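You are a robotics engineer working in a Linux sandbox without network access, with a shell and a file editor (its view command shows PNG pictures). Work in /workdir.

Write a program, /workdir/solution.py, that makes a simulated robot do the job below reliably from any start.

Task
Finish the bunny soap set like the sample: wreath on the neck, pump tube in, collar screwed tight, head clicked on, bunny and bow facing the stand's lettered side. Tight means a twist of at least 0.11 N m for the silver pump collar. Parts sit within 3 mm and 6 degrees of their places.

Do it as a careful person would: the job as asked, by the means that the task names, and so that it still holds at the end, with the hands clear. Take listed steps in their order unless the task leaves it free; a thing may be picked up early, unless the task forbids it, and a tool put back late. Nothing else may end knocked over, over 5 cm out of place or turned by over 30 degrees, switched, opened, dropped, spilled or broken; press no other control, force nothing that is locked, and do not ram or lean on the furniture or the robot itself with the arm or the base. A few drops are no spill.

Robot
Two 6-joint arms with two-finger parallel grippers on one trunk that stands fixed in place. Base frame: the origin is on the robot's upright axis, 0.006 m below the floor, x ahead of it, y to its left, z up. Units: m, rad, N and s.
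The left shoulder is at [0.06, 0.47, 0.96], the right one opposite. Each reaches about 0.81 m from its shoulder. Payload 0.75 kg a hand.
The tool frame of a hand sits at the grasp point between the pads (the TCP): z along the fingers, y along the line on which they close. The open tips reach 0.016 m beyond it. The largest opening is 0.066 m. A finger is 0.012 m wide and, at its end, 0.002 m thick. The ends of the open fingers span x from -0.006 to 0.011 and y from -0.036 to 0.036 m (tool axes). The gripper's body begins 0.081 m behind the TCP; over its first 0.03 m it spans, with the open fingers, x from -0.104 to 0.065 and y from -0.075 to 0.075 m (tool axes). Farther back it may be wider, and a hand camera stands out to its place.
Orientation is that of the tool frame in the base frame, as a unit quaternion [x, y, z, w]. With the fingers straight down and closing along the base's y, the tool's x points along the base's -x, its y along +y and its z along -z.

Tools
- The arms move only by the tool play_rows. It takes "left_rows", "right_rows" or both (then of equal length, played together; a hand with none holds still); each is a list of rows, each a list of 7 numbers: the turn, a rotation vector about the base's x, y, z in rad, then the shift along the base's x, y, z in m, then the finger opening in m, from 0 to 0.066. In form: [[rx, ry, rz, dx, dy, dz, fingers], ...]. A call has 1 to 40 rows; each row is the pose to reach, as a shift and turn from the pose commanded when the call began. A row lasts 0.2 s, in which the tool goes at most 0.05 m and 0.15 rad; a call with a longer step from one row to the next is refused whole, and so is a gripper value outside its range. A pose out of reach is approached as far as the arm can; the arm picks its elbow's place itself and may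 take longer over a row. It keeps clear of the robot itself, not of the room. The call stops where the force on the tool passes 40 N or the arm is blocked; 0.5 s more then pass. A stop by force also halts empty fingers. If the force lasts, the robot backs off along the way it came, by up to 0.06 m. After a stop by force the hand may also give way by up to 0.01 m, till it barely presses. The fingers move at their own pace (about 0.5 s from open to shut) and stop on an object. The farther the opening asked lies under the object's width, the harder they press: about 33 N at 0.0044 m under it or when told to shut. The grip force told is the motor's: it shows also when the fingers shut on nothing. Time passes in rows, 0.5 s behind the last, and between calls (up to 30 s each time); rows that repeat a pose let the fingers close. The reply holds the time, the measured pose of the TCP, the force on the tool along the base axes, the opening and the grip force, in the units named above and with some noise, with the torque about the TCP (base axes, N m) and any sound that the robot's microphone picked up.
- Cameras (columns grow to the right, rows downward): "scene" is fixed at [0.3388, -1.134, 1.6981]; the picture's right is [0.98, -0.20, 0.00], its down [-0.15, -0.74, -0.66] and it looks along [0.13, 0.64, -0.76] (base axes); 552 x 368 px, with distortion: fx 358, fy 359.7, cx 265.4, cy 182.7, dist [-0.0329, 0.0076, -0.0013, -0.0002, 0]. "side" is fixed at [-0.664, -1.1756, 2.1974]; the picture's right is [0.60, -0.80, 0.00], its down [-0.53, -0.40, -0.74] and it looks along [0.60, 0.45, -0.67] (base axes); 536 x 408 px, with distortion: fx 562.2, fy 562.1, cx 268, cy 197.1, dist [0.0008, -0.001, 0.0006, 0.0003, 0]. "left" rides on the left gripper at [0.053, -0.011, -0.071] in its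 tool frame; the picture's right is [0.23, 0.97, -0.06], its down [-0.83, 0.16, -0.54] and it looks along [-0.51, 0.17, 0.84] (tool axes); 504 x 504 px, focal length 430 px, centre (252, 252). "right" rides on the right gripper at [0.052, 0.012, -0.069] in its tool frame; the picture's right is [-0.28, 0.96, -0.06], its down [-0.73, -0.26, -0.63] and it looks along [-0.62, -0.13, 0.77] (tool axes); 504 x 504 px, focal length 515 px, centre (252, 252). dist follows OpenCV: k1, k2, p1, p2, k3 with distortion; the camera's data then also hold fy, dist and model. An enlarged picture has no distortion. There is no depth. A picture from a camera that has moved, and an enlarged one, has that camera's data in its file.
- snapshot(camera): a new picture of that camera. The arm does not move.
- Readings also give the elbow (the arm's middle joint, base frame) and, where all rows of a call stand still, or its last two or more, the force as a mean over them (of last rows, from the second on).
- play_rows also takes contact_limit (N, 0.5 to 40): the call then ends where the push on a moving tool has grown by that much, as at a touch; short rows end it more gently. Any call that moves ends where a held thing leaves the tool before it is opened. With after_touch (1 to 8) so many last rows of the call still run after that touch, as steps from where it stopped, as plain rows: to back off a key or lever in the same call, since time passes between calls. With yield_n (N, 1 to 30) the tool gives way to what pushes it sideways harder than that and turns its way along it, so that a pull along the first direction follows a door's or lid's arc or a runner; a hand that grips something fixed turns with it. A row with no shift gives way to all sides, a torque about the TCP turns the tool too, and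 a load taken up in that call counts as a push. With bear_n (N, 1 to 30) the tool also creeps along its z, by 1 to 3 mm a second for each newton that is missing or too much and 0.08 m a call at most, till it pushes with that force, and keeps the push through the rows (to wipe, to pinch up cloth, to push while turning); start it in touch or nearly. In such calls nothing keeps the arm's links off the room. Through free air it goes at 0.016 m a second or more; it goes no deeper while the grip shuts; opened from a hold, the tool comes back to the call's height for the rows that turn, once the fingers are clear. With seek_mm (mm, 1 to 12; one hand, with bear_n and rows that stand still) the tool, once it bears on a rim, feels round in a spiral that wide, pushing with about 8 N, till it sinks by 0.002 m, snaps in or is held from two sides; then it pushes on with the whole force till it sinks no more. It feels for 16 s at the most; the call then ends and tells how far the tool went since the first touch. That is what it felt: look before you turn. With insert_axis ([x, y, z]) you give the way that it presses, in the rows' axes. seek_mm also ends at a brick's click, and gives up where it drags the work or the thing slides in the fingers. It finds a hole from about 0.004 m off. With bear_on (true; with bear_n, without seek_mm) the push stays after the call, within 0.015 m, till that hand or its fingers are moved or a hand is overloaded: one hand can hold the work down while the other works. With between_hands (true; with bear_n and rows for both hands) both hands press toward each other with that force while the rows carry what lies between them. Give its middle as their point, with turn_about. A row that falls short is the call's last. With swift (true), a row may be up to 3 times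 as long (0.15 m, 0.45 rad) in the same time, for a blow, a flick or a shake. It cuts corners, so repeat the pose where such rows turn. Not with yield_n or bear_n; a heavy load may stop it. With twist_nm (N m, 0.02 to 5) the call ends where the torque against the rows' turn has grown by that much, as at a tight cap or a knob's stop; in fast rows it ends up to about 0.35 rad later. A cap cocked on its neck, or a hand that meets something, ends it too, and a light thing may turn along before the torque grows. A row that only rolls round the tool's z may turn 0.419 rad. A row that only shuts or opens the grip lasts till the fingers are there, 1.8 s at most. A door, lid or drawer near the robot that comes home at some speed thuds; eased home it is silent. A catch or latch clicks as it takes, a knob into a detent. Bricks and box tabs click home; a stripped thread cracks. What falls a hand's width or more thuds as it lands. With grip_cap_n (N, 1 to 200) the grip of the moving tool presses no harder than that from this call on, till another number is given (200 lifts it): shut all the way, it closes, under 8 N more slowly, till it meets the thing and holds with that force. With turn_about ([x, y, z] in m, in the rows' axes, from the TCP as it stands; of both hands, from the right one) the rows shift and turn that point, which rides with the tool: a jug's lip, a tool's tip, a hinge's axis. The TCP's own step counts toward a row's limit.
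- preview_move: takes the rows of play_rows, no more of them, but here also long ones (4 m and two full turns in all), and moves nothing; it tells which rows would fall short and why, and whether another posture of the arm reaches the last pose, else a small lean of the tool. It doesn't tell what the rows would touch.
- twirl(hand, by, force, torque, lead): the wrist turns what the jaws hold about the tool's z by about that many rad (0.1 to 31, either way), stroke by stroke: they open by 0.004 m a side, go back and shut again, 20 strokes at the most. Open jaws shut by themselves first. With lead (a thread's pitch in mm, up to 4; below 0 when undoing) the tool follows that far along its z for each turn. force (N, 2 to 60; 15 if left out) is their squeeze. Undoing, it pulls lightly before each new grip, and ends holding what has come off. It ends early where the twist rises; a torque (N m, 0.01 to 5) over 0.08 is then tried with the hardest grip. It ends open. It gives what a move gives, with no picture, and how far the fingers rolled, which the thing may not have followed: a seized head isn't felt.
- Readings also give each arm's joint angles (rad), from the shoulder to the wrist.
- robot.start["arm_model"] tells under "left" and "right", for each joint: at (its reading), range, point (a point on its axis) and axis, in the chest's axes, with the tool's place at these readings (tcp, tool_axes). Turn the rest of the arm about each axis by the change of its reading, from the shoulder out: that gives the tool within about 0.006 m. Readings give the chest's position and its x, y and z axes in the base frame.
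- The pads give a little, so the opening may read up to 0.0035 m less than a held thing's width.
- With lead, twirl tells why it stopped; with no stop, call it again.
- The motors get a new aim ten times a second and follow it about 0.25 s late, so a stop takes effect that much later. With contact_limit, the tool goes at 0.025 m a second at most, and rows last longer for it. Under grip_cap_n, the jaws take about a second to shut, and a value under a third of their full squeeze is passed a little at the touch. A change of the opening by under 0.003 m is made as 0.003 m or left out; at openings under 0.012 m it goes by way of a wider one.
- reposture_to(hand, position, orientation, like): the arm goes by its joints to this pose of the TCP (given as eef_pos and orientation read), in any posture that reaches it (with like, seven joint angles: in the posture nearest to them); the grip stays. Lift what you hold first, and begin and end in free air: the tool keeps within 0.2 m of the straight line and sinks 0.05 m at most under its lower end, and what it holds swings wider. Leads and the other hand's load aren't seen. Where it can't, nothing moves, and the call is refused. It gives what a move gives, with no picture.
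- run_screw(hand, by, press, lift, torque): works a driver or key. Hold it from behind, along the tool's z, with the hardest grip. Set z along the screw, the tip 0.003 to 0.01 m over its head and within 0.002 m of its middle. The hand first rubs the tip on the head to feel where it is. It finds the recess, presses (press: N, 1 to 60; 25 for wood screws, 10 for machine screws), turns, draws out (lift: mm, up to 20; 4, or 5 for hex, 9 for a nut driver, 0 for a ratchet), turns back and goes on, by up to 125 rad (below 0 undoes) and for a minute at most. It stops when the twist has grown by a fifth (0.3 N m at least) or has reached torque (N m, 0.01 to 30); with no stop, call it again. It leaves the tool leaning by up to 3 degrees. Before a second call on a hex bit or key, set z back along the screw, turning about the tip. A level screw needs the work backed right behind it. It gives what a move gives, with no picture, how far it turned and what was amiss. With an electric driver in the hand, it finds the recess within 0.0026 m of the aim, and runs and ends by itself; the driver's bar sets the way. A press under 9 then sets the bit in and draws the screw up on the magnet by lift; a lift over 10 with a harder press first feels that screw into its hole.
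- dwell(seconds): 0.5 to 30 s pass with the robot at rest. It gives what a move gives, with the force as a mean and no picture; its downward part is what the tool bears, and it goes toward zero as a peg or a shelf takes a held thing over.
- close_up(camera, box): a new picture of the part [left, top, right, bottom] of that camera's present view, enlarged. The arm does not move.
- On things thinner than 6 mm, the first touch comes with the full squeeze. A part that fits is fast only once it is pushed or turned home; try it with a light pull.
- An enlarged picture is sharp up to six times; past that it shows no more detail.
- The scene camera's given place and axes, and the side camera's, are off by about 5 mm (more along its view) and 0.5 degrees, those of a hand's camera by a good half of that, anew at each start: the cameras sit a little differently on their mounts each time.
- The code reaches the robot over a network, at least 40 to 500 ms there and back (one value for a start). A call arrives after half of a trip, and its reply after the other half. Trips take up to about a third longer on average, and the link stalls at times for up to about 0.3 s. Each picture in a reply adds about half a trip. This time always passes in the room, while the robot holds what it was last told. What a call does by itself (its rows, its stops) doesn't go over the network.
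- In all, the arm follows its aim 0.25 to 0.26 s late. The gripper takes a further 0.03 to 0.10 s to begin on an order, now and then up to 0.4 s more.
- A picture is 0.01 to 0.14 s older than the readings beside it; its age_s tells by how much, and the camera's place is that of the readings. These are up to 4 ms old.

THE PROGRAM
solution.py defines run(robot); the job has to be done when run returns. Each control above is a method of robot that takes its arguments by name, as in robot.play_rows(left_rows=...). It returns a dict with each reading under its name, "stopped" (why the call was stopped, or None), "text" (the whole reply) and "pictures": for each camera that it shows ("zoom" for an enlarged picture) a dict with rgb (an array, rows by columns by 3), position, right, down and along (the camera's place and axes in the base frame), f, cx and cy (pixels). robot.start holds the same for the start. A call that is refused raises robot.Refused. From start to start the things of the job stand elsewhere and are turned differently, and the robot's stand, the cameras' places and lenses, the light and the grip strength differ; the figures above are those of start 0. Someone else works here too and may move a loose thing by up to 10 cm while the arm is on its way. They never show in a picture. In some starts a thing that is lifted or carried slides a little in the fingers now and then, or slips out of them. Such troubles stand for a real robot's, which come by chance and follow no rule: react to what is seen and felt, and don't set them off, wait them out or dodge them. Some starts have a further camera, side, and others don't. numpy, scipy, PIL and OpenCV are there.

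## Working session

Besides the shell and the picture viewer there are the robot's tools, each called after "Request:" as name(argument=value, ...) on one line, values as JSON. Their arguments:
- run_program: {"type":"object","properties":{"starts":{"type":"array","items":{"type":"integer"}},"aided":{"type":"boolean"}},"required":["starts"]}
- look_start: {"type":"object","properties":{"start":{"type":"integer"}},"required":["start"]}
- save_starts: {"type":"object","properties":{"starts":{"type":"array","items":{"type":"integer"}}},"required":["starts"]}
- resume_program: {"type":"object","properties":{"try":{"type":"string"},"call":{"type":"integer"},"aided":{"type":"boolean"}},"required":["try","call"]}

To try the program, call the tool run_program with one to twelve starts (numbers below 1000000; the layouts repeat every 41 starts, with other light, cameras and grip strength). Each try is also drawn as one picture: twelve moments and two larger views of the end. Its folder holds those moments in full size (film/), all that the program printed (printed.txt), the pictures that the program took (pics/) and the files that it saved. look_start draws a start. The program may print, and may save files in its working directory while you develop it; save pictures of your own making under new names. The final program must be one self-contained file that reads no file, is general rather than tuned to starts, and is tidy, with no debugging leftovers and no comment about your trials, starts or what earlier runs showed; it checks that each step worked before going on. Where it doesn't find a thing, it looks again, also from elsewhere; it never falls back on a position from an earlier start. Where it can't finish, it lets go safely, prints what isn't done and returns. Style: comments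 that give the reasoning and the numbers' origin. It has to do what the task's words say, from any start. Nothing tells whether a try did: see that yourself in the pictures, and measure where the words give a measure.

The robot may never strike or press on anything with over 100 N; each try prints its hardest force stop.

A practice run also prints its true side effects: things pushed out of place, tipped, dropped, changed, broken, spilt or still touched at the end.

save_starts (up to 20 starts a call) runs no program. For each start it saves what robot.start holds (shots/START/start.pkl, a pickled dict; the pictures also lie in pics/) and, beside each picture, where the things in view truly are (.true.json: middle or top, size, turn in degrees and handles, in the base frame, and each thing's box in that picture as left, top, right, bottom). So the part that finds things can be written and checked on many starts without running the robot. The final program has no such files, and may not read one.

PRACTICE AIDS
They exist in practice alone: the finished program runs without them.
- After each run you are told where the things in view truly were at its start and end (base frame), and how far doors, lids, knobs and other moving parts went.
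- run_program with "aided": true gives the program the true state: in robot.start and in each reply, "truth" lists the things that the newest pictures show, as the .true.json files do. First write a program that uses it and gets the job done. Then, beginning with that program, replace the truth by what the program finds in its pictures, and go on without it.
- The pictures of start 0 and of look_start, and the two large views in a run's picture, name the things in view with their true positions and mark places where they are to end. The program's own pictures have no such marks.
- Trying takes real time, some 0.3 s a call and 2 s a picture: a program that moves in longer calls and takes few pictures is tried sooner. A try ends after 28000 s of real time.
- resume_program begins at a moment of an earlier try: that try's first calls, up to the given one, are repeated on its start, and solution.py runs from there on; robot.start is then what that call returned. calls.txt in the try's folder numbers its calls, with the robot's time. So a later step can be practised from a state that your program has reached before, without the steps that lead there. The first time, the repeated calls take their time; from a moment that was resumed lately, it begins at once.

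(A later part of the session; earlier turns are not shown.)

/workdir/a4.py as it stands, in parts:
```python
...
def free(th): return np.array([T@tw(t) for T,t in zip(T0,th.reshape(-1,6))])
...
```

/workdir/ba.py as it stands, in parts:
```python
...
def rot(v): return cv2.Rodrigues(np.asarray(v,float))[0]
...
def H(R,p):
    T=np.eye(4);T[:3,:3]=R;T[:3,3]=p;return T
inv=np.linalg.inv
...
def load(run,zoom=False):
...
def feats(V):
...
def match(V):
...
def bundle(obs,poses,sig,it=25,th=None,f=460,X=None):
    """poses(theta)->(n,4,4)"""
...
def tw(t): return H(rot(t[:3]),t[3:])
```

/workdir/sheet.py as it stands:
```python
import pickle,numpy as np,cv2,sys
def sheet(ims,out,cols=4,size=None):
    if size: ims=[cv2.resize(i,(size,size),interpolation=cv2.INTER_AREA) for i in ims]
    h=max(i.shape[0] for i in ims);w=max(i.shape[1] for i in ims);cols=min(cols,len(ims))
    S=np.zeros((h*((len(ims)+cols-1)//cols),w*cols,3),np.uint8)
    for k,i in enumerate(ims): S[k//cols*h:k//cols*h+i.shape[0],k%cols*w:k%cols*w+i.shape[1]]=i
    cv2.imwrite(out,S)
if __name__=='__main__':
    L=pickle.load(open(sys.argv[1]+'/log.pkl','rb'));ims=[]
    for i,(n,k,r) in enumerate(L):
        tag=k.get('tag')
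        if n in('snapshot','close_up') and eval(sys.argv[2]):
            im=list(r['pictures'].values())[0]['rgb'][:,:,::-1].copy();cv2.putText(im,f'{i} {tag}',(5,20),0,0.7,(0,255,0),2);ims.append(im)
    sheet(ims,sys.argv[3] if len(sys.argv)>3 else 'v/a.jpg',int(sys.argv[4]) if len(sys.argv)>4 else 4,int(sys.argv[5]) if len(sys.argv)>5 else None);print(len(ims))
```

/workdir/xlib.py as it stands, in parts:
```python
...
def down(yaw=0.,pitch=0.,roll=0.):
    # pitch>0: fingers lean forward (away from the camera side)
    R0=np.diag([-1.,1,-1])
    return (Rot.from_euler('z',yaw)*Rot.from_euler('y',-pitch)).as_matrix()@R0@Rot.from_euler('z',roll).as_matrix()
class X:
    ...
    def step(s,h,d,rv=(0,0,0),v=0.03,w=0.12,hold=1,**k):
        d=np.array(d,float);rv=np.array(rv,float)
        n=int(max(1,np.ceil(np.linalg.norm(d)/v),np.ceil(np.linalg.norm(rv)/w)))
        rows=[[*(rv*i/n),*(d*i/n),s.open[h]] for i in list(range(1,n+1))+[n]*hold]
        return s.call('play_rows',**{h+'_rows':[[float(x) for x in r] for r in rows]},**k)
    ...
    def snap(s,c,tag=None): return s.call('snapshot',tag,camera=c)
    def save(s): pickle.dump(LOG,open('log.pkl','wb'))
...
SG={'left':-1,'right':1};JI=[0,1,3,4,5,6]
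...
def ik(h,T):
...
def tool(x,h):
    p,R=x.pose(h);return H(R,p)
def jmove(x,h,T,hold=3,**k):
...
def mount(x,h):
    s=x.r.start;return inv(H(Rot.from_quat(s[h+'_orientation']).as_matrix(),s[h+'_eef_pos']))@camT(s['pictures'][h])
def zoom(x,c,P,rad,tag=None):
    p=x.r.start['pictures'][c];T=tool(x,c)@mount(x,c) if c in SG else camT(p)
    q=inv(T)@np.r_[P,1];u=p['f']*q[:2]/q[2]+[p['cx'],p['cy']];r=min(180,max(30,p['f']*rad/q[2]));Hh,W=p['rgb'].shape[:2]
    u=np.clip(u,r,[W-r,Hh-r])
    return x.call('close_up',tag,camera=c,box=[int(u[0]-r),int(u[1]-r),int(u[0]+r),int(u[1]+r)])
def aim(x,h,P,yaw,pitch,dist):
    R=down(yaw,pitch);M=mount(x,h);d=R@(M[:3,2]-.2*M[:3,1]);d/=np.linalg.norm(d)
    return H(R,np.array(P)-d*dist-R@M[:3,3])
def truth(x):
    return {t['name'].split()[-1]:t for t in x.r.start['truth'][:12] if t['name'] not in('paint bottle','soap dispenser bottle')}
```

View /workdir/v/b.jpg

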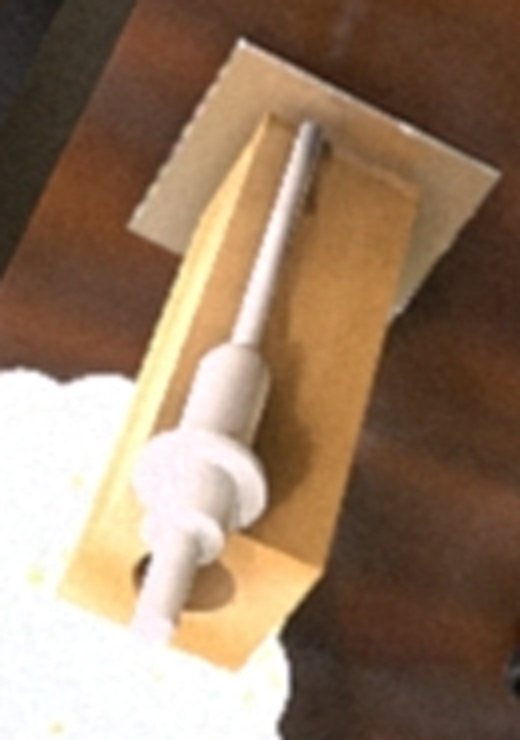

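```bash
cd /workdir
cat > shp.py <<'E'
import pickle,numpy as np,cv2,sys
from ba import *
from sheet import sheet
from scipy.optimize import least_squares
np.set_printoptions(precision=2,suppress=True,linewidth=200)
def ell(a,b,z,n=60,c=(0,0)):
    t=np.arange(n)*2*np.pi/n;return np.c_[c[0]+a*np.cos(t),c[1]+b*np.sin(t),z+0*t,-a*np.sin(t),b*np.cos(t),0*t]
def circ(r,z,n=60,c=(0,0)): return ell(r,r,z,n,c)
def sil(prof,C,n):
    o=[];rc=np.hypot(*C[:2]);ph=np.arctan2(C[1],C[0])
    for (r0,z0),(r1,z1) in zip(prof,prof[1:]):
        k=(np.arange(n)+.5)/n;r=r0+(r1-r0)*k;z=z0+(z1-z0)*k;m=(r1-r0)/(z1-z0)
        c=(r+m*(C[2]-z))/rc;d=np.arccos(np.where(abs(c)<1,c,np.nan))
        for a in(ph+d,ph-d): o.append(np.c_[r*np.cos(a),r*np.sin(a),z,m*np.cos(a),m*np.sin(a),1+0*a])
    return np.concatenate(o)
def line(a,b,n):
    a,b=np.array(a,float),np.array(b,float);k=((np.arange(n)+.5)/n)[:,None];return np.c_[a+(b-a)*k,(b-a)+0*k]
def rod(a,b,r,C,n):
    a,b=np.array(a,float),np.array(b,float);s=np.cross(b-a,C-a);s*=r/np.linalg.norm(s);return np.r_[line(a+s,b+s,n),line(a-s,b-s,n)]
ST=np.cumsum(np.linspace(.3,3,70))
def hidden(P,C,prof,rin=0,ky=1):
    d=C-P;d/=np.linalg.norm(d,axis=1)[:,None];Q=P[:,None]+d[:,None]*ST[:,None];pr=np.array(prof);r=np.hypot(Q[...,0],Q[...,1]*ky)
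    return ((r<np.interp(Q[...,2],pr[:,1],pr[:,0],0,0)-.15)&(r>rin+.15)).any(1)
def bottle(p,C):
    zs=[1.5,4,7,10,13,16,20,25,30,35,40,45,50,56,63,70,77,83,88,91,94,97,100,102]
    prof=list(zip(p[:len(zs)],zs));rn,ri,zn=p[-3:]
    E=np.r_[sil(prof,C,3),sil([(rn,105),(rn,125)],C,12),circ(ri,126),circ(rn,126),circ(rn,zn)]
    return E,hidden(E[:,:3],C,prof+[(rn,102.5),(rn,126)])
def tube(p,C):
    rb,zb,rc,zc,rs,zs,rt,zf=p
    prof=[(12.1,0),(12.1,zf),(rb,zf+.01),(rb,zb),(rc,zc),(rs,zc+.01),(rs,zs),(rt,37)]
    E=np.r_[circ(12.1,0),circ(12.1,zf),sil(prof[2:4],C,12),sil(prof[5:7],C,20),circ(rb,zb,40),circ(rc,zc,30),circ(rs,zs,24),circ(rt,37,20)]
    return E,hidden(E[:,:3],C,prof)
def collar(p,C):
    ri,rt,zi,zo=p;E=np.r_[circ(ri,16),circ(rt,16,90),circ(ri,zi),circ(16.6,zo,90),circ(16.6,0,90)]
    return E,hidden(E[:,:3],C,[(16.6,0),(16.6,zo),(rt,16)],ri)
def head(p,C):
    rt,rs,z0,z1=p;E=np.r_[circ(rt,17.85),sil([(11,6),(11,15)],C,8),rod([13,0,z0],[33,0,z1],rs,C,20)]
    return E,hidden(E[:,:3],C,[(11,5),(11,16),(rt,17.85)])
def wreath(p,C):
    ri,z,ro=p;E=np.r_[circ(ri,z),circ(ri,0),circ(ro,0),circ(ro,z)]
    return E,hidden(E[:,:3],C,[(ro,0),(ro,z)],ri)
def bow(p,C):
    ri,ro,z,x,y,x2=p;E=np.r_[circ(ri,z),circ(ro,z),circ(ro,0),circ(ri,0)]
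    return E,hidden(E[:,:3],C,[(ro,0),(ro,z)],ri)
def soap(p,C):
    k=50/35.43;zs=[0,1.5,4,7,10,13,16,18.5,20];prof=list(zip(np.r_[p[:4],25,p[4:]],zs));Ck=C*[1,k,1]
    E=np.r_[sil(prof,Ck,3),circ(p[-1],20)]/[1,k,1,1,k,1]
    return E,hidden(E[:,:3],C,prof,0,k)
def stand(p,C):
    r,x1,r1,x2,a,b,d1,d2,y1,y2=p;E=[]
    for z in(16,0):
        c=circ(r,z,40);c[:,0]+=np.sign(c[:,0])*(70-r);c[:,1]+=np.sign(c[:,1])*(38-r);E+=[c]
        for s in(1,-1): E+=[line([-70+r,38*s,z],[70-r,38*s,z],40),line([70*s,-38+r,z],[70*s,38-r,z],20)]
    E=np.concatenate(E);h=(E[:,2]==0)&(np.sum((C-E[:,:3])[:,:2]*(E[:,:2]-np.clip(E[:,:2],[r-70,r-38],[70-r,38-r])),axis=1)<0)
    R=np.r_[circ(r1,16,60,(x1,y1)),ell(a,b,16,60,(x2,y2)),circ(r1,16-d1,60,(x1,y1)),ell(a,b,16-d2,60,(x2,y2))]
    h2=(R[:,2]<16)&(np.cross(R[:,3:],C-R[:,:3])[:,2]<0)
    return np.r_[E,R],np.r_[h,h2]
M={'bottle':(bottle,[17.5,18,17.5,16,14.5,15,18,22,25,27.5,28.6,29.1,29.2,29,28,27,25.5,24.3,23.7,24.3,25,24.8,22.5,18,12,9.7,103]),
'tube':(tube,[6.8,15,5.3,16.5,3.4,36,2.5,2]),'collar':(collar,[7.8,15.2,13,14.5]),'head':(head,[9.3,2.8,13,13]),'wreath':(wreath,[13.7,3,26.5]),'bow':(bow,[8,11,9,0,0,0]),'soap':(soap,[21,23,24.3,24.9,24.9,24.3,23,21.5]),'stand':(stand,[10,-30,20,30,27,20,5,5,0,0])}
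def proj(v,T,E,s):
    c=E[:,:3]*s*1e-3@T[:3,:3].T+T[:3,3];t=E[:,3:]@T[:3,:3].T;p=v['p'];u=c[:,:2]/c[:,2:];d=t[:,:2]-u*t[:,2:];d/=np.linalg.norm(d,axis=1)[:,None]
    return u*p['f']+[p['cx']-.5,p['cy']-.5],np.c_[-d[:,1],d[:,0]]
def prep(v):
    if 'gx' in v: return
    I=cv2.GaussianBlur(v['p']['rgb'].astype(np.float32),(0,0),1.);v['gx']=cv2.Sobel(I,-1,1,0)/8;v['gy']=cv2.Sobel(I,-1,0,1)/8
def gsearch(v,u,n,R=170):
    ms=[np.pad(cv2.GaussianBlur(np.minimum(np.maximum(np.linalg.norm(v['gx']*np.cos(a)+v['gy']*np.sin(a),axis=2)-2*np.linalg.norm(-v['gx']*np.sin(a)+v['gy']*np.cos(a),axis=2),0),10),(0,0),2),600) for a in np.arange(12)*np.pi/12]
    S=0
    for (x,y),k in zip(np.round(u).astype(int)+600,np.round(np.arctan2(n[:,1],n[:,0])/np.pi*12).astype(int)%12): S=S+ms[k][y-R:y+R+1,x-R:x+R+1]
    j=np.unravel_index(S.argmax(),S.shape);return S.max()/len(u),np.array(j[::-1])-R
def search(v,u,n,W):
    k=np.arange(-W*2.5-1,W*2.5+1.01,.25);P=(u[:,None]+n[:,None]*k[:,None]).astype(np.float32)
    g=np.linalg.norm(cv2.remap(v['gx'],P,None,cv2.INTER_CUBIC)*n[:,None,:1]+cv2.remap(v['gy'],P,None,cv2.INTER_CUBIC)*n[:,None,1:],axis=2)
    pk=np.zeros_like(g);pk[:,1:-1]=(g[:,1:-1]>g[:,2:])&(g[:,1:-1]>=g[:,:-2])&(g[:,1:-1]>2.5);sc=pk*np.minimum(g,15)*np.exp(-k**2/2/W**2)
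    return u+n*k[sc.argmax(1)][:,None],sc.max(1)>0
if __name__=='__main__':
  L,V,kin=load('runs/004_start14',True);tr={t['name'].split()[-1]:t for t in L[0][2]['truth'][:10]};s=1.0797;ims=[]
  for name in sys.argv[1:]:
    fn,p0=M[name];p0=np.array(p0,float);t=tr[name];R=rot([0,0,np.radians(t['yaw'])]);o=np.r_[t['centre'][:2],.7521]+R@{'head':[-14.7,0,0],'bow':[0,3.6,0],'tube':[0,0,120]}.get(name,[0,0,0])*s*1e-3
    vs=[v for v in V if v['zoom'] and v['tag']==name];Ts=[]
    for v in vs:
        prep(v);best=None
        for k in(.96,.98,1,1.02,1.04):
          for yw in ((-.05,0,.05) if name in('stand','head') else (0,)):
            T=inv(v['T'])@H(R@rot([0,0,yw]),o);T[:3,3]*=k;E,h=fn(p0,inv(T)[:3,3]/s*1e3);E=E[~h&np.isfinite(E).all(1)];sc,d=gsearch(v,*proj(v,T,E,s))
            a=T[:3,3]/T[2,3];b=a+np.r_[d/v['p']['f'],0];w=np.cross(a,b)/np.linalg.norm(a)/np.linalg.norm(b)
            if best is None or sc>best[0]: best=sc,H(rot(w),[0,0,0])@T
        Ts.append(best[1])
    n=len(p0);x=np.zeros(n+6*len(vs));sig=np.r_[[1.]*n,np.tile([.03]*3+[.004]*3,len(vs))]
    def allp(x):
        o=[]
        for v,T,e in zip(vs,Ts,x[n:].reshape(-1,6)):
            T=T@tw(e);E,h=fn(p0+x[:n],inv(T)[:3,3]/s*1e3);o.append((*proj(v,T,E,s),~h&np.isfinite(E).all(1)))
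        return o
    for W in(8,6,5,4,3,3,2,2,1.5,1.5):
        cur=allp(x);tg=[search(v,np.nan_to_num(u),np.nan_to_num(nn),W) for v,(u,nn,ok) in zip(vs,cur)]
        def res(x): return np.r_[np.nan_to_num(np.concatenate([np.sum((u-q)*c[1],1)[g&c[2]] for (u,_,_),(q,g),c in zip(allp(x),tg,cur)])),x/sig]
        x=least_squares(res,x,loss='cauchy',f_scale=W/3,x_scale=sig,max_nfev=5).x
    print(name,p0+x[:n],np.median(abs(res(x))));print(x[n:].reshape(-1,6)*1e3)
    for v,(u,nn,ok) in list(zip(vs,allp(x)))[-2:]:
        im=v['p']['rgb'][:,:,::-1].copy()
        for q in u[ok]: cv2.circle(im,tuple((q*16).astype(int)),16,(0,0,255),-1,cv2.LINE_AA,4)
        ims.append(im)
  sheet(ims,'v/a.jpg',4)
E
time python3 shp.py bottle tube collar head wreath bow soap stand
```

```text
bottle [ 11.49  14.74  25.15  18.83  14.41   6.04  19.44  21.95  24.68  26.25  28.03  29.16  29.28  29.13  28.59  27.94  27.31  26.85  24.09  24.18  28.04  27.5   24.09  18.15  12.72  10.59 103.85] 0.4370518787927035
[[-16.44 -16.29   0.02  -0.97  -1.36 -11.81]
 [  3.28  32.7   -0.05  -5.2    5.58  -6.34]
 [ 10.91  40.17  -0.16  -4.49   3.28  -1.66]
 [-29.48  31.01   0.03  -0.91 -13.21   2.68]]
tube [ 7.34 14.51  5.79 16.02  3.78 35.95  2.75  2.02] 0.24924636195284183
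[[-14.33  18.19   0.01  -1.85   0.59  -3.72]
 [-12.22  33.1    0.08  -0.05  -0.51   0.59]
 [-33.44  17.66  -0.09   8.08  -3.38   4.62]
 [-28.47  22.18  -0.03   2.15  -2.45   0.83]]
collar [ 8.07 15.34 12.92 14.72] 0.27094499778771974
[[-149.85 -130.89    0.04   -2.33    1.97   21.33]
 [  51.93  -11.42   -0.17    1.32    1.1    -1.53]
 [  81.96   35.88    0.18   -3.52   -1.29    2.05]]
head [ 9.33  2.4  14.23 12.95] 0.19788047358151586
[[  0.79 -16.5  -35.24  -0.36   1.25   2.84]
 [ 37.88 -25.43 -63.68  -9.36   3.66  17.48]
 [ 81.2   10.14 -34.37  -3.91   0.56   3.19]]
wreath [13.64  1.78 26.63] 0.4791221069795455
[[146.87 125.29   0.03  -0.18   0.18  -0.17]
 [ 22.65  20.53   0.01   0.27   2.02  -2.48]
 [ 26.83  31.63  -0.03  -2.56  -2.53   4.4 ]]
bow [ 7.85 11.28  8.24 -0.   -0.    0.  ] 0.2651311852986254
[[  0.88 -39.57   0.     0.26   0.05   0.72]
 [-11.62 -44.78  -0.13   0.76  -0.5    0.12]]
soap [21.   23.76 25.04 24.85 24.87 25.07 23.81 21.92] 0.22617175498688777
[[  3.75 -21.7  -31.54   0.29   0.03  -0.65]
 [ -9.06 -34.95 -18.49   0.15  -1.25  -1.31]]
stand [ 12.38 -30.33  21.34  34.24  26.24  18.68   3.18   5.4   -1.64   0.53] 0.3126570956464021
[[ -30.42  -19.14  -37.13   -3.85    2.05   -4.57]
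 [-105.16  -23.7   -48.25    0.31    0.06    2.68]]
real	0m56.239s
user	1m2.960s
sys	0m5.177s
```

View /workdir/v/a.jpg

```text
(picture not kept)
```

```bash
cd /workdir; cat > e4.py <<'E'
def run(robot):
    x=X(robot);tr=truth(x);rng=np.random.default_rng(int(robot.start['left_eef_pos'][0]*1e4))
    try:
        for h,o in(('right','left'),('left','right')):
            jmove(x,o,H(down(0,0),[0.3,-0.4*SG[o],1.1]))
            n=0;M=mount(x,h);f=robot.start['pictures'][h]['f']
            while n<26:
                P=np.array(tr['stand']['centre'])*[1,0,1]+[rng.uniform(-.1,.03),rng.uniform(-.02,.2)*-SG[h],0.02]
                T=aim(x,h,P,SG[h]*.5+rng.uniform(-1.6,1.6),rng.uniform(-.3,.6),rng.uniform(.24,.38))
                T[:3,:3]=rot([rng.normal()*.1,rng.normal()*.1,0])@T[:3,:3]
                q=ik(h,T)
                if q is None or q[4]<.4 or q[1]<-.22 or T[2,3]<(1.01 if h=='right' else .96) or T[1,3]>.33 or T[0,3]>.5: continue
                jmove(x,h,T,hold=4);x.snap(h);n+=1
                for nm in('stand','bottle','wreath','tube','bow','soap','collar','head'):
                    P=np.array(tr[nm]['centre']);rad=max(tr[nm]['size'])/2+.025
                    if nm=='tube': P=P+[0,0,.06];rad=.05
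                    c=inv(tool(x,h)@M)@np.r_[P,1];u=f*c[:2]/c[2]
                    if c[2]>0 and abs(u).max()<215 and (u[1]<-60 or abs(u[0])<140): zoom(x,h,P,rad,nm)
            jmove(x,h,H(down(0.3 if h=='right' else -.9,0.2),[0.42,-.3,1.05] if h=='right' else [0.42,.1,1.02]))
            for w in(.066,.05,.035,.02,.01,0,.03,.066):
                x.open[h]=w;x.step(h,[0,0,0],hold=3);x.snap(h,'fing')
    finally: x.save()
E
cat xlib.py e4.py > solution.py
```

```text
(no output)
```

Request:
run_program(starts=[15,2], aided=true)

```text
start 15: the program ran to its end; ended at 218 s after 307 calls; force stops 0; side effects: none; picture: runs/006_start15/film.png
truly, at the start (base frame, m): marble soap stand middle [0.374, 0.069, 0.76], turned -54.0 degrees; small bunny bottle middle [0.418, 0.227, 0.814], turned -62.0 degrees; paper rose wreath middle [0.34, 0.199, 0.758], turned -76.0 degrees; white pump tube middle [0.327, 0.329, 0.832], turned -52.0 degrees; purple satin bow middle [0.266, 0.014, 0.759], turned 146.0 degrees; oval guest soap middle [0.347, -0.22, 0.762], turned 35.0 degrees; silver pump collar middle [0.314, -0.055, 0.76], turned -60.0 degrees; silver pump head middle [0.293, -0.108, 0.761], turned -51.0 degrees; sample soap set middle [0.423, -0.148, 0.85], turned -86.0 degrees; flat paintbrush middle [0.582, -0.181, 0.757], turned -44.0 degrees; tall pump holder middle [0.327, 0.329, 0.811], turned -71.0 degrees; scalloped paper plate middle [0.571, 0.217, 0.802], turned -61.0 degrees; paint bottle cap middle [0.514, 0.514, 0.986], turned -11.0 degrees; wrapped napkin pack middle [0.596, 0.229, 0.8], turned -60.0 degrees; soap dispenser bottle middle [0.746, -0.275, 0.795], turned -62.0 degrees; paint bottle middle [0.514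, 0.514, 0.942], turned -11.0 degrees
truly, at the end (base frame, m): marble soap stand middle [0.374, 0.069, 0.76], turned -54.0 degrees; small bunny bottle middle [0.418, 0.227, 0.814], turned -62.0 degrees; paper rose wreath middle [0.34, 0.199, 0.758], turned -76.0 degrees; white pump tube middle [0.327, 0.329, 0.832], turned -52.0 degrees; purple satin bow middle [0.266, 0.014, 0.759], turned 146.0 degrees; oval guest soap middle [0.347, -0.22, 0.762], turned 35.0 degrees; silver pump collar middle [0.314, -0.055, 0.76], turned -60.0 degrees; silver pump head middle [0.293, -0.108, 0.761], turned -51.0 degrees; scalloped paper plate middle [0.571, 0.217, 0.802], turned -61.0 degrees; wrapped napkin pack middle [0.596, 0.229, 0.8], turned -60.0 degrees; sample soap set middle [0.423, -0.148, 0.85], turned -86.0 degrees; tall pump holder middle [0.327, 0.329, 0.811], turned -71.0 degrees; gel pen cap middle [0.64, 0.182, 0.758], turned 98.0 degrees; sealed sequin box middle [0.493, 0.414, 0.768], turned -108.0 degrees; gel pen middle [0.712, 0.192, 0.758], turned 98.0 degrees; black plastic tray middle [0.493, 0.414, 0.758], turned -108.0 degrees

start 2: the program ran to its end; ended at 219 s after 273 calls; force stops 0; side effects: none; picture: runs/006_start2/film.png
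truly, at the start (base frame, m): marble soap stand middle [0.43, 0.099, 0.767], turned 177.0 degrees; small bunny bottle middle [0.276, 0.285, 0.824], turned -85.0 degrees; paper rose wreath middle [0.31, 0.168, 0.764], turned -133.0 degrees; white pump tube middle [0.388, 0.273, 0.844], turned 82.0 degrees; purple satin bow middle [0.297, -0.001, 0.765], turned 52.0 degrees; oval guest soap middle [0.313, -0.071, 0.769], turned 108.0 degrees; silver pump collar middle [0.333, -0.173, 0.767], turned -158.0 degrees; silver pump head middle [0.325, 0.05, 0.768], turned -77.0 degrees; tall pump holder middle [0.388, 0.273, 0.821], turned -74.0 degrees; sample soap set middle [0.422, -0.071, 0.863], turned -87.0 degrees; scalloped paper plate middle [0.571, 0.294, 0.807], turned -62.0 degrees; wrapped napkin pack middle [0.596, 0.305, 0.804], turned -61.0 degrees; sealed sequin box middle [0.478, 0.454, 0.774], turned -54.0 degrees; black plastic tray middle [0.478, 0.454, 0.764], turned -54.0 degrees; flat paintbrush middle [0.58, -0.013, 0.763], turned -12.0 degrees; marble paperweight middle [0.623, 0.342, 0.782], turned -86.0 degrees
truly, at the end (base frame, m): marble soap stand middle [0.43, 0.099, 0.767], turned 177.0 degrees; small bunny bottle middle [0.276, 0.285, 0.824], turned -85.0 degrees; paper rose wreath middle [0.31, 0.168, 0.764], turned -133.0 degrees; white pump tube middle [0.388, 0.273, 0.844], turned 82.0 degrees; purple satin bow middle [0.297, -0.001, 0.765], turned 52.0 degrees; oval guest soap middle [0.313, -0.071, 0.769], turned 108.0 degrees; silver pump collar middle [0.333, -0.173, 0.767], turned -158.0 degrees; silver pump head middle [0.325, 0.05, 0.768], turned -77.0 degrees; sample soap set middle [0.422, -0.071, 0.863], turned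 -87.0 degrees; tall pump holder middle [0.388, 0.273, 0.821], turned -74.0 degrees; scalloped paper plate middle [0.571, 0.294, 0.807], turned -62.0 degrees; flat paintbrush middle [0.58, -0.013, 0.763], turned -12.0 degrees; wrapped napkin pack middle [0.596, 0.305, 0.804], turned -61.0 degrees; gel pen cap middle [0.639, 0.261, 0.763], turned 97.0 degrees; marble paperweight middle [0.623, 0.342, 0.782], turned -86.0 degrees; gel pen middle [0.71, 0.27, 0.763], turned 97.0 degrees
```

```bash
cd /workdir; mkdir -p src; cat > src/a_geom.py <<'E'
import itertools

import cv2
import numpy as np
from scipy.interpolate import CubicSpline, PchipInterpolator

MM = 1e-3
DEG = np.pi / 180
UP = np.array([0., 0., 1.])
inv, norm = np.linalg.inv, np.linalg.norm


# ----------------------------------------------------------------------------------------------
# Poses (4 x 4 matrices)
# ----------------------------------------------------------------------------------------------

def rot(vector):
    return cv2.Rodrigues(np.array(vector, float))[0]


def rotvec(R):
    axis = np.array([R[2, 1] - R[1, 2], R[0, 2] - R[2, 0], R[1, 0] - R[0, 1]]) / 2
    sin, cos = norm(axis), (R[0, 0] + R[1, 1] + R[2, 2] - 1) / 2
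    if sin < 1e-6:
        return axis if cos > 0 else cv2.Rodrigues(np.array(R[:3, :3]))[0].ravel()
    return axis * np.arctan2(sin, cos) / sin


def pose(at=(0, 0, 0), turn=(0, 0, 0)):
    """`turn` is a rotation vector or a matrix."""
    T = np.eye(4)
    T[:3, :3] = turn if np.ndim(turn) == 2 else rot(turn)
    T[:3, 3] = at
    return T


def about_z(angle):
    return pose(turn=(0, 0, angle))


def about_y(angle):
    return pose(turn=(0, angle, 0))


def raised(T, height):
    return pose(UP * height) @ T


def moved(T, points):
    return np.asarray(points) @ T[:3, :3].T + T[:3, 3]


def wrap(angle, period=2 * np.pi):
    return (angle + period / 2) % period - period / 2


def yaw_of(T):
    return np.arctan2(T[1, 0] - T[0, 1], T[0, 0] + T[1, 1])


def tilt_of(T):
    return np.arccos(np.clip(T[2, 2], -1, 1))


def unit(v):
    return v / np.maximum(norm(v, axis=-1, keepdims=True), 1e-12)


def swing(a, b):
    """The smallest rotation that takes direction a to direction b."""
    axis = np.cross(a, b)
    return rot(unit(axis) * np.arctan2(norm(axis), np.dot(a, b)))


def apart(A, B):
    """Turn and shift that lead from pose A to pose B, in the axes both are given in."""
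    return np.r_[rotvec(B[:3, :3] @ A[:3, :3].T), B[:3, 3] - A[:3, 3]]


def stepped(T, step):
    return pose(T[:3, 3] + step[3:], rot(step[:3]) @ T[:3, :3])


# ----------------------------------------------------------------------------------------------
# Shapes, in mm at nominal size: origin in the middle of the foot, z up, the front toward -y
# ----------------------------------------------------------------------------------------------

def ring(r, z, x=0., y=0., ry=None):
    t = np.linspace(0, 2 * np.pi, 73)
    return np.c_[x + r * np.cos(t), y + (ry or r) * np.sin(t), np.full(len(t), z)]


def rounded(half_x, half_y, r, z):
    t = np.linspace(0, np.pi / 2, 10)
    arcs = [np.c_[sx * (half_x - r) + r * np.cos(t + k * np.pi / 2),
                  sy * (half_y - r) + r * np.sin(t + k * np.pi / 2), np.full(len(t), z)]
            for k, (sx, sy) in enumerate([(1, 1), (-1, 1), (-1, -1), (1, -1)])]
    return np.vstack(arcs + [arcs[0][:1]])


def smooth(profile):
    r, z = np.transpose(profile)
    fine = np.interp(np.arange(0, len(z) - .99, 1 / 3), np.arange(len(z)), z)
    return np.c_[PchipInterpolator(z, r)(fine), fine]


SKIN = 0.2  # mm: an edge lies on its solid, and must not count as hidden by it


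class Turned:
    """A convex solid of revolution from (radius, height) pairs; may be bored or oval."""

    def __init__(self, profile, bore=0., oval=1., place=np.eye(4)):
        self.r, self.z = np.array(profile, float).T
        self.bore, self.oval, self.back = bore, oval, inv(place)
        self.points = moved(place, np.vstack([ring(r, z, ry=r * oval) for r, z in profile]))

    def holds(self, points):
        x, y, z = np.moveaxis(moved(self.back, points), -1, 0)
        r = np.hypot(x, y / self.oval)
        within = r < np.interp(z, self.z, self.r, 0, 0) - SKIN
        return within & (r > self.bore + SKIN) if self.bore else within


class Block:
    def __init__(self, half_x, half_y, bottom, top, r=1.):
        self.core, self.r, self.z = np.array([half_x - r, half_y - r]), r, (bottom, top)
        self.points = np.vstack([rounded(half_x, half_y, r, z) for z in self.z])

    def holds(self, points):
        out = norm(np.maximum(abs(points[..., :2]) - self.core, 0), axis=-1)
        return (out < self.r - SKIN) & (points[..., 2] > self.z[0]) & (points[..., 2] < self.z[1])


class Shape:
    """Solids (their outlines show, and they hide what is behind) and sharp edges, each with a
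    weight: 1 where the contrast is dependable, less where it comes and goes with the light."""

    def __init__(self, solids, edges=()):
        self.solids = [(s, *self.sphere(s.points)) for s, _ in solids]
        self.curves = [(s.points, w, True) for s, w in solids if w]
        self.curves += [(np.array(e, float), w, False) for e, w in edges]
        self.middle, self.radius = self.sphere(np.vstack([c[0] for c in self.curves]))

    @staticmethod
    def sphere(points):
        middle = (points.min(0) + points.max(0)) / 2
        return middle, norm(points - middle, axis=1).max()

    def outline(self, eye, count):
        """About `count` points, evenly spread as seen from `eye`: places, tangents, weights."""
        toward = unit(self.middle - eye)
        side = unit(np.cross(toward, [.31, .77, .01]))
        axes = np.c_[side, np.cross(toward, side), toward]
        paths = []
        for points, weight, is_solid in self.curves:
            seen = (points - eye) @ axes
            flat = seen[:, :2] / np.maximum(seen[:, 2:], 1.)
            order = np.arange(len(points))
            if is_solid:
                order = cv2.convexHull(np.float32(flat * 1e3), returnPoints=False).ravel()
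                order = np.r_[order, order[0]]
            run = np.r_[0, np.cumsum(norm(np.diff(flat[order], axis=0), axis=1) + 1e-12)]
            paths.append((points[order], run, weight))
        step = sum(run[-1] for _, run, _ in paths) / count
        rows = []
        for points, run, weight in paths:
            at = np.arange(step / 2, run[-1], step)
            k = np.searchsorted(run, at) - 1
            tangent = points[k + 1] - points[k]
            share = (at - run[k]) / (run[k + 1] - run[k])
            rows.append(np.c_[points[k] + tangent * share[:, None], tangent, 0 * at + weight])
        rows = np.vstack(rows)
        return rows[:, :3], rows[:, 3:6], rows[:, 6]

    def hides(self, points, eye):
        hidden = np.zeros(len(points), bool)
        ray = unit(eye - points)
        for solid, middle, radius in self.solids:
            along = np.sum((middle - points) * ray, 1)
            chord = np.sqrt(np.maximum(radius ** 2 - np.sum((middle - points) ** 2, 1) + along ** 2, 0))
            near, far = np.maximum(along - chord, .3), along + chord
            test = (far > near) & ~hidden
            if test.any():
                t = near[test, None] + (far - near)[test, None] * np.linspace(0, 1, 36) ** 1.6
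                hidden[test] = solid.holds(points[test, None] + ray[test, None] * t[..., None]).any(1)
        return hidden
E
cat > shp2.py <<'E'
import pickle,sys,time,os,json
sys.path.insert(0,'src')
import ba
from a_geom import *
from sheet import sheet
import scipy.sparse as sp
from scipy.spatial import cKDTree
np.set_printoptions(precision=2,suppress=True,linewidth=220)
exec(open('mods.py').read())
SC={15:.9743,2:1.0468,14:1.0797,13:.9854,10:.9701};TZ={15:.7525,2:.7583,14:.7521,13:.7572,10:.7551}
def proj(v,T,P,t):
    c=moved(T,P);t=t@T[:3,:3].T;p=v['p'];u=c[:,:2]/c[:,2:];d=unit(t[:,:2]-u*t[:,2:]);n=np.c_[-d[:,1],d[:,0]]
    return u*p['f']+[p['cx']-.5,p['cy']-.5],n,c,np.c_[n,-np.sum(n*u,1)]*p['f']/c[:,2:]
def search(v,u,n,W):
    if 'I' not in v: v['I']=cv2.GaussianBlur(v['p']['rgb'].astype(np.float32),(0,0),.8)
    k=np.arange(-W*2.5-2,W*2.5+2.01,.5);t=n[:,::-1]*[1,-1]
    I=sum(cv2.remap(v['I'],np.float32((u+a*t)[:,None]+n[:,None]*k[:,None]),None,cv2.INTER_CUBIC,borderMode=cv2.BORDER_REPLICATE) for a in(-1.5,0,1.5))/3
    g=norm(I[:,2:]-I[:,:-2],axis=2);a,b,c=g[:,:-2],g[:,1:-1],g[:,2:];pk=(b>a)&(b>=c)&(b>2.5);d=k[2:-2]+.25*(c-a)/np.maximum(2*b-a-c,1e-6)*pk
    sc=pk*np.minimum(b,20)*np.exp(-d**2/2/W**2);j=sc.argmax(1);return d[np.arange(len(u)),j],sc.max(1)>0
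def dataset(run):
    if os.path.exists(run+'/ds.pkl'): st=pickle.load(open(run+'/ds.pkl','rb'))
    else: st=None
    L,V,kin=ba.load(run,True);V=[v for v in V if v['tag'] not in('fing','hand')];Wd=[v for v in V if not v['zoom']];k=-1
    for v in V: k+=not v['zoom'];v['k']=k
    lay=int(run.split('start')[1]);s=SC[lay]
    if st is None:
        ba.feats(Wd);obs=ba.match(Wd);T0=np.array([v['T'] for v in Wd]);free=lambda th:np.array([T@ba.tw(t) for T,t in zip(T0,th.reshape(-1,6))])
        th,X,e,sd=ba.bundle(obs,free,np.tile([.06]*3+[.008]*3,len(Wd)),it=25);Ts=free(th);O={}
        tr={t['name'].split()[-1]:t for t in L[0][2]['truth'][:11] if t['name']!='soap dispenser bottle'}
        for nm in M:
            t=tr[nm];O[nm]=pose(np.r_[t['centre'][:2],TZ[lay]],[0,0,t['yaw']*DEG])@pose(np.array({'head':[-14.75,0,0],'bow':[0,3.4,0],'tube':[0,0,120]}.get(nm,[0,0,0]))*s*MM)
        st=dict(Ts=Ts,O=O,O0={k:v.copy() for k,v in O.items()},obs=obs[e<1.5],X=X,fresh=True)
    for h in('left','right'):
        a=np.array([cv2.GaussianBlur(v['p']['rgb'],(0,0),1.5) for v in Wd if v['h']==h]).astype(float)
        m=(np.percentile(a.max(3)-a.min(3),85,axis=0)<22)&(np.percentile(a.max(3),85,axis=0)<110);m=cv2.dilate(m.astype(np.uint8),np.ones((11,11)))
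        for v in V:
            if v['h']==h: v['mask']=m;v['f0']=Wd[v['k']]['p']['f']
    return dict(run=run,V=V,Wd=Wd,s=s,st=st,kin=kin)
def samples(D,v,nm,S,count=300):
    st=D['st'];s=D['s']*MM;T=inv(st['Ts'][v['k']])@st['O'][nm];eye=inv(T)[:3,3]/s
    c=moved(T,S[nm].middle*s)
    if c[2]<.05 or abs(c[:2]/c[2]).max()>.7: return
    P,t,w=S[nm].outline(eye,count);u,n,c,g=proj(v,T,P*s,t);ok=(u>4).all(1)&(u<499).all(1)
    uw=np.clip(c[:,:2]/c[:,2:]*v['f0']+252,0,503).astype(int);ok&=v['mask'][uw[:,1],uw[:,0]]==0
    for o in {nm,'bottle','holder','tube'}&set(S):
        A=inv(st['O'][o])@st['O'][nm];A[:3,3]/=s;ok&=~S[o].hides(moved(A,P),moved(A,eye))
    if ok.sum()<count*.2: return
    return T,P[ok],t[ok],w[ok],u[ok],n[ok],c[ok],g[ok]
def verts(S): return np.vstack([c[0] for c in S.curves])
def solve(Ds,par,W,shape=False,wide=False,sim=False):
    S={n:M[n][0](par[n]) for n in M};off={};N=0;dV={}
    for n in M:
        off[n]=N;N+=len(par[n]);v0=verts(S[n]);dV[n]=(cKDTree(v0),np.stack([(verts(M[n][0](par[n]+e*1e-3))-v0)/1e-3 for e in np.eye(len(par[n]))],-1))
    ns=N
    for D in Ds: D['o']=N;N+=6*len(M)+6*len(D['Wd'])
    Hh=np.zeros((N,N));G=np.zeros(N);stat={}
    for n in M:
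        i=np.arange(len(par[n]))+off[n];Hh[i,i]+=3 if shape and (shape is True or n in shape) else 1e12
    for D in Ds:
        st=D['st'];s=D['s']*MM;oc=D['o']+6*len(M);D['q']={}
        for j,n in enumerate(M):
            i=D['o']+6*j+np.arange(6);sg=np.array([1e-5,1e-5,.005,.0003,.0003,.00002])/3;Hh[i,i]+=1/sg**2;G[i]+=apart(st['O'][n],st['O0'][n])/sg**2
            for v in D['V']:
                if (v['zoom'] and (wide or v['tag']!=n)) or (not v['zoom'] and not wide and n not in('stand','bottle','holder')): continue
                r=samples(D,v,n,S,120 if wide else 300)
                if r is None: continue
                T,P,t,w,u,nn,c,g=r;Wv=W*(1 if not v['zoom'] else min(2,v['p']['f']/v['f0']));d,ok=search(v,u,nn,Wv);q=np.average(ok&(abs(d)<1),weights=w);stat.setdefault(n,[]).append(q);D['q'][v['i'],n]=q
                if W<1.6 and q<.35: continue
                Tc=st['Ts'][v['k']];gw=g@Tc[:3,:3].T;Pw=moved(Tc,c)
                Jo=np.c_[np.cross(Pw-st['O'][n][:3,3],gw),gw];Jc=-np.c_[np.cross(Pw-Tc[:3,3],gw),gw]
                tree,dv=dV[n];sh=np.linspace(0,1,21);dd,ii=tree.query(P[:,None]-t[:,None]*sh[:,None]);d2,i2=tree.query(P[:,None]+t[:,None]*(1-sh[:,None]));b=(dd+d2).argmin(1);ar=np.arange(len(P))
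                dP=dv[ii[ar,b]]*(1-sh[b])[:,None,None]+dv[i2[ar,b]]*sh[b][:,None,None]
                J=np.c_[np.einsum('ni,nij->nj',g@T[:3,:3],dP)*s,Jo,Jc];idx=np.r_[off[n]+np.arange(len(par[n])),i,oc+6*v['k']+np.arange(6)]
                ww=w*ok/(1+(d/(Wv/2))**2)**1.5;Hh[np.ix_(idx,idx)]+=J.T@(J*ww[:,None]);G[idx]+=J.T@(ww*d)
        obs,X,Ts=st['obs'],st['X'],st['Ts'];k=obs[:,0].astype(int);v=obs[:,1].astype(int);n=len(k);R=Ts[v,:3,:3];dx=X[k]-Ts[v,:3,3];c=np.einsum('nji,nj->ni',R,dx);z=np.maximum(c[:,2],.03);u=c[:,:2]/z[:,None];r=obs[:,2:4]-u
        s0=(.5+.1*obs[:,4])/460;w=1/np.sqrt(1+(norm(r,axis=1)/s0)**2)/s0*(10 if sim else 1);Pm=np.zeros((n,2,3));Pm[:,0,0]=Pm[:,1,1]=1;Pm[:,:,2]=-u;Jx=(Pm*(w/z)[:,None,None])@R.transpose(0,2,1);Jc=-np.concatenate([np.cross(dx[:,None],Jx),Jx],2);rows=np.arange(2*n).reshape(n,2,1)
        mk=lambda J,ix,m,tot:sp.csr_matrix((J.ravel(),(np.broadcast_to(rows,J.shape).ravel(),np.broadcast_to(ix[:,None,None]*m+np.arange(m),J.shape).ravel())),(2*n,m*tot))
        A=mk(Jc,v,6,len(Ts));B=mk(Jx,k,3,len(X));C=np.zeros((len(X),3,3));np.add.at(C,k,Jx.transpose(0,2,1)@Jx);Ci=sp.bsr_matrix((inv(C+np.eye(3)*.1),np.arange(len(X)),np.arange(len(X)+1)));rr=(r*w[:,None]).ravel();Wm=A.T@B;sl=slice(oc,oc+6*len(Ts))
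        Hh[sl,sl]+=(A.T@A-Wm@Ci@Wm.T).toarray()+np.diag(np.tile([1e3]*3+[1e4]*3,len(Ts)));G[sl]+=A.T@rr-Wm@(Ci@(B.T@rr));D['bk']=(A,B,Ci,rr,sl)
    x=np.linalg.solve(Hh,G);sd=np.sqrt(np.diag(inv(Hh)))
    for n in M: par[n]=par[n]+x[off[n]:off[n]+len(par[n])]
    for D in Ds:
        st=D['st'];A,B,Ci,rr,sl=D['bk'];st['X']=st['X']+(Ci@(B.T@(rr-A@x[sl]))).reshape(-1,3);st['Ts']=np.array([stepped(T,e) for T,e in zip(st['Ts'],x[sl].reshape(-1,6))]);st['sd']=sd[sl].reshape(-1,6)
        for j,n in enumerate(M): st['O'][n]=stepped(st['O'][n],x[D['o']+6*j:][:6])
    print(W,{n:round(float(np.median(q)),2) for n,q in stat.items()},flush=True)
def loadpar():
    old=json.load(open('par.json')) if os.path.exists('par.json') else {}
    return {n:np.array(old[n] if len(old.get(n,[]))==len(M[n][1]) else M[n][1],float) for n in M}
def save(Ds,par):
    json.dump({n:p.tolist() for n,p in par.items()},open('par.json','w'))
    for D in Ds: pickle.dump(D['st'],open(D['run']+'/ds.pkl','wb'))
def show(Ds,par,names,k=2,seed=0,size=None):
    S={n:M[n][0](par[n]) for n in M};ims=[];rng=np.random.default_rng(seed)
    for n in names:
        c=[(D,v) for D in Ds for v in D['V'] if v['zoom'] and v['tag']==n];cnt=0
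        for i in rng.permutation(len(c)):
            D,v=c[i];r=samples(D,v,n,S,250)
            if r is None: continue
            u=r[4];m=(u.min(0)+u.max(0))/2;z=min(3,460/(np.ptp(u,axis=0).max()+10));A=np.c_[np.eye(2)*z,252-m*z];im=cv2.warpAffine(v['p']['rgb'][:,:,::-1],A,(504,504),flags=cv2.INTER_CUBIC)
            for q in (u-m)*z+252: cv2.circle(im,tuple((q*16).astype(int)),18,(0,0,255),-1,cv2.LINE_AA,4)
            ims.append(im);cnt+=1
            if cnt==k: break
    sheet(ims,'v/a.jpg',4,size)
E
cat > mods.py <<'E'
def bottle(p):
    f=smooth(list(zip(p[:6],[0,1.5,4,7,10,16])));b=smooth(list(zip(p[6:14],[18,26,34,42,50,62,75,86])));s=smooth(list(zip(p[14:20],[88,91,94,97,100,103])));rn,ri,zn=p[20:]
    return Shape([(Turned(f),1),(Turned(b),1),(Turned(s),1),(Turned([(rn,zn),(rn,126)],ri),1)],[(ring(rn,126),.5),(ring(ri,126),1)])
def tube(p):
    rb,zb,rc,zc,rs,zs,rt,zf,rf,zt=p
    return Shape([(Turned([(rf,0),(rf,zf)]),1),(Turned([(rb,zf),(rb,zb),(rc,zc)]),.5),(Turned([(rs,zc),(rs,zs),(rt,zt)]),1)],[(ring(rf,zf),.3),(ring(rb,zb),.3),(ring(rs,zs),.3)])
def collar(p):
    ri,rt,zi,zo,ro,zt=p
    return Shape([(Turned([(ro,0),(ro,zo),(rt,zt)],ri),.3)],[(ring(ri,zt),1),(ring(rt,zt),1),(ring(ro,zo),.3)])
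def head(p):
    rt,rs,z0,z1,ro,zt,zo=p
    return Shape([(Turned([(ro,0),(ro,zo),(rt,zt)]),.2),(Turned([(rs,10),(rs,36)],place=pose((0,0,z0),(0,np.pi/2+(z0-z1)/36,0))),.6)],[(ring(rt,zt),1)])
def wreath(p):
    ri,z,ro=p
    return Shape([(Turned([(ro,0),(ro,z)],ri),0),(Turned([(29,2),(29,9)],19),0)],[(ring(ri,z),1),(ring(ri,0),.3)])
def bow(p):
    ri,ro,z=p
    return Shape([(Turned([(ro,0),(ro,z)],ri),1)],[(ring(ri,z),1),(ring(ro,z),1),(ring(ri,0),.3)])
def soap(p):
    k=35.43/50
    return Shape([(Turned(smooth(list(zip(p,[0,1.5,4,10,16,18.5,20]))),oval=k),1)],[(ring(p[-1],20,ry=p[-1]*k),.3)])
def stand(p):
    r,x1,r1,x2,a,b,d1,d2,y1,y2,r2,a2,b2,hx,hy,z=p
    return Shape([(Block(hx,hy,0,z,r),.5)],[(rounded(hx,hy,r,z),1),(ring(r1,z,x1,y1),1),(ring(a,z,x2,y2,b),1),(ring(r2,z-d1,x1,y1),.2),(ring(a2,z-d2,x2,y2,b2),.2)])
def holder(p):
    return Shape([(Block(p[0],p[0],4,120,.3),1),(Block(34,34,0,p[1],.3),.5)],[(rounded(p[0],p[0],.3,120),.5)])
M={'bottle':(bottle,[20,21.3,21.8,21,19.5,16.5,17,22,26,28.5,29.2,28.6,27.3,25.5,25.5,27,27.8,27,23,14,12.7,10.6,103.8]),
'tube':(tube,[7.34,14.5,5.8,16,3.78,36,2.75,2,12.1,37]),'collar':(collar,[8.07,15.3,13,14.7,16.6,16]),'head':(head,[9.3,2.6,14,13,11,17.85,16]),'wreath':(wreath,[13.7,2,26.5]),'bow':(bow,[8.2,11.3,8.2]),'soap':(soap,[22,23.8,25,25,25,23.8,22]),
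'stand':(stand,[12,-30,23.5,36,26.5,19,4,4,0,0,22.5,25.5,18,70,38,16]),'holder':(holder,[19,4])}
E
cat > f1.py <<'E'
from shp2 import *
par=loadpar();Ds=[dataset(sys.argv[1])]
for W in(12,10,8,6,5,4,3): solve(Ds,par,W,wide=True,sim=True)
for W in(6,4,3,2): solve(Ds,par,W,wide=True)
save(Ds,par)
E
export OMP_NUM_THREADS=1; (python3 f1.py runs/006_start15 | tail -n 1 & python3 f1.py runs/006_start2 | tail -n 1; wait;python3 f1.py runs/004_start14 | tail -n 1)
cat > f2.py <<'E'
from shp2 import *
par=loadpar();Ds=[dataset(r) for r in('runs/006_start15','runs/006_start2','runs/004_start14')]
for W in eval(sys.argv[1]): solve(Ds,par,W,shape=True)
for n in par: print(n,par[n])
save(Ds,par);show(Ds,par,sys.argv[2].split(','),int(sys.argv[3]),size=400)
E
time python3 f2.py 3,2.5,2,2,1.5,1.5,1,1 bottle,stand,soap 4
```

```text
2 {'bottle': 0.78, 'tube': 0.9, 'collar': 0.84, 'head': 0.78, 'wreath': 0.96, 'bow': 0.95, 'soap': 0.94, 'stand': 0.78, 'holder': 0.43}
2 {'bottle': 0.38, 'tube': 0.43, 'collar': 0.22, 'head': 0.74, 'wreath': 0.37, 'bow': 0.39, 'soap': 0.87, 'stand': 0.64, 'holder': 0.2}
2 {'bottle': 0.77, 'tube': 0.47, 'collar': 0.22, 'head': 0.29, 'wreath': 0.9, 'bow': 0.53, 'soap': 0.63, 'stand': 0.62, 'holder': 0.47}
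3 {'bottle': 0.37, 'tube': 0.43, 'collar': 0.1, 'head': 0.44, 'wreath': 0.2, 'bow': 0.22, 'soap': 0.57, 'stand': 0.62, 'holder': 0.36}
2.5 {'bottle': 0.4, 'tube': 0.56, 'collar': 0.11, 'head': 0.74, 'wreath': 0.24, 'bow': 0.24, 'soap': 0.91, 'stand': 0.76, 'holder': 0.63}
2 {'bottle': 0.45, 'tube': 0.57, 'collar': 0.12, 'head': 0.78, 'wreath': 0.3, 'bow': 0.25, 'soap': 0.96, 'stand': 0.82, 'holder': 0.83}
2 {'bottle': 0.49, 'tube': 0.58, 'collar': 0.12, 'head': 0.78, 'wreath': 0.31, 'bow': 0.24, 'soap': 0.96, 'stand': 0.81, 'holder': 0.84}
1.5 {'bottle': 0.54, 'tube': 0.61, 'collar': 0.15, 'head': 0.8, 'wreath': 0.34, 'bow': 0.28, 'soap': 0.96, 'stand': 0.82, 'holder': 0.84}
1.5 {'bottle': 0.58, 'tube': 0.83, 'collar': 0.2, 'head': 0.8, 'wreath': 0.31, 'bow': 0.59, 'soap': 0.97, 'stand': 0.83, 'holder': 0.87}
1 {'bottle': 0.56, 'tube': 0.92, 'collar': 0.23, 'head': 0.82, 'wreath': 0.36, 'bow': 0.74, 'soap': 0.97, 'stand': 0.84, 'holder': 0.89}
1 {'bottle': 0.56, 'tube': 0.94, 'collar': 0.23, 'head': 0.81, 'wreath': 0.36, 'bow': 0.81, 'soap': 0.97, 'stand': 0.84, 'holder': 0.91}
bottle [ 18.23  21.98  21.95  20.97  20.58  17.97  15.5   22.82  26.74  29.08  29.38  28.37  26.41  26.56  25.49  27.57  28.04  27.    24.51  15.07  12.61  10.34 104.19]
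tube [ 7.36 14.43  5.8  15.96  3.79 35.94  2.71  1.93 12.2  36.99]
collar [ 8.03 15.35 13.   15.23 16.53 16.49]
head [ 9.53  2.6  14.   12.55 11.12 17.22 14.81]
wreath [13.67  1.79 26.5 ]
bow [ 8.11 11.55  8.92]
soap [21.08 23.57 25.17 24.86 25.1  23.04 22.03]
stand [ 12.46 -31.77  23.22  34.17  26.39  19.27   4.     4.    -0.36   0.    22.5   25.5   18.    70.07  38.07  15.1 ]
holder [20.14  2.77]
real	0m25.883s
user	0m24.703s
sys	0m1.267s
```

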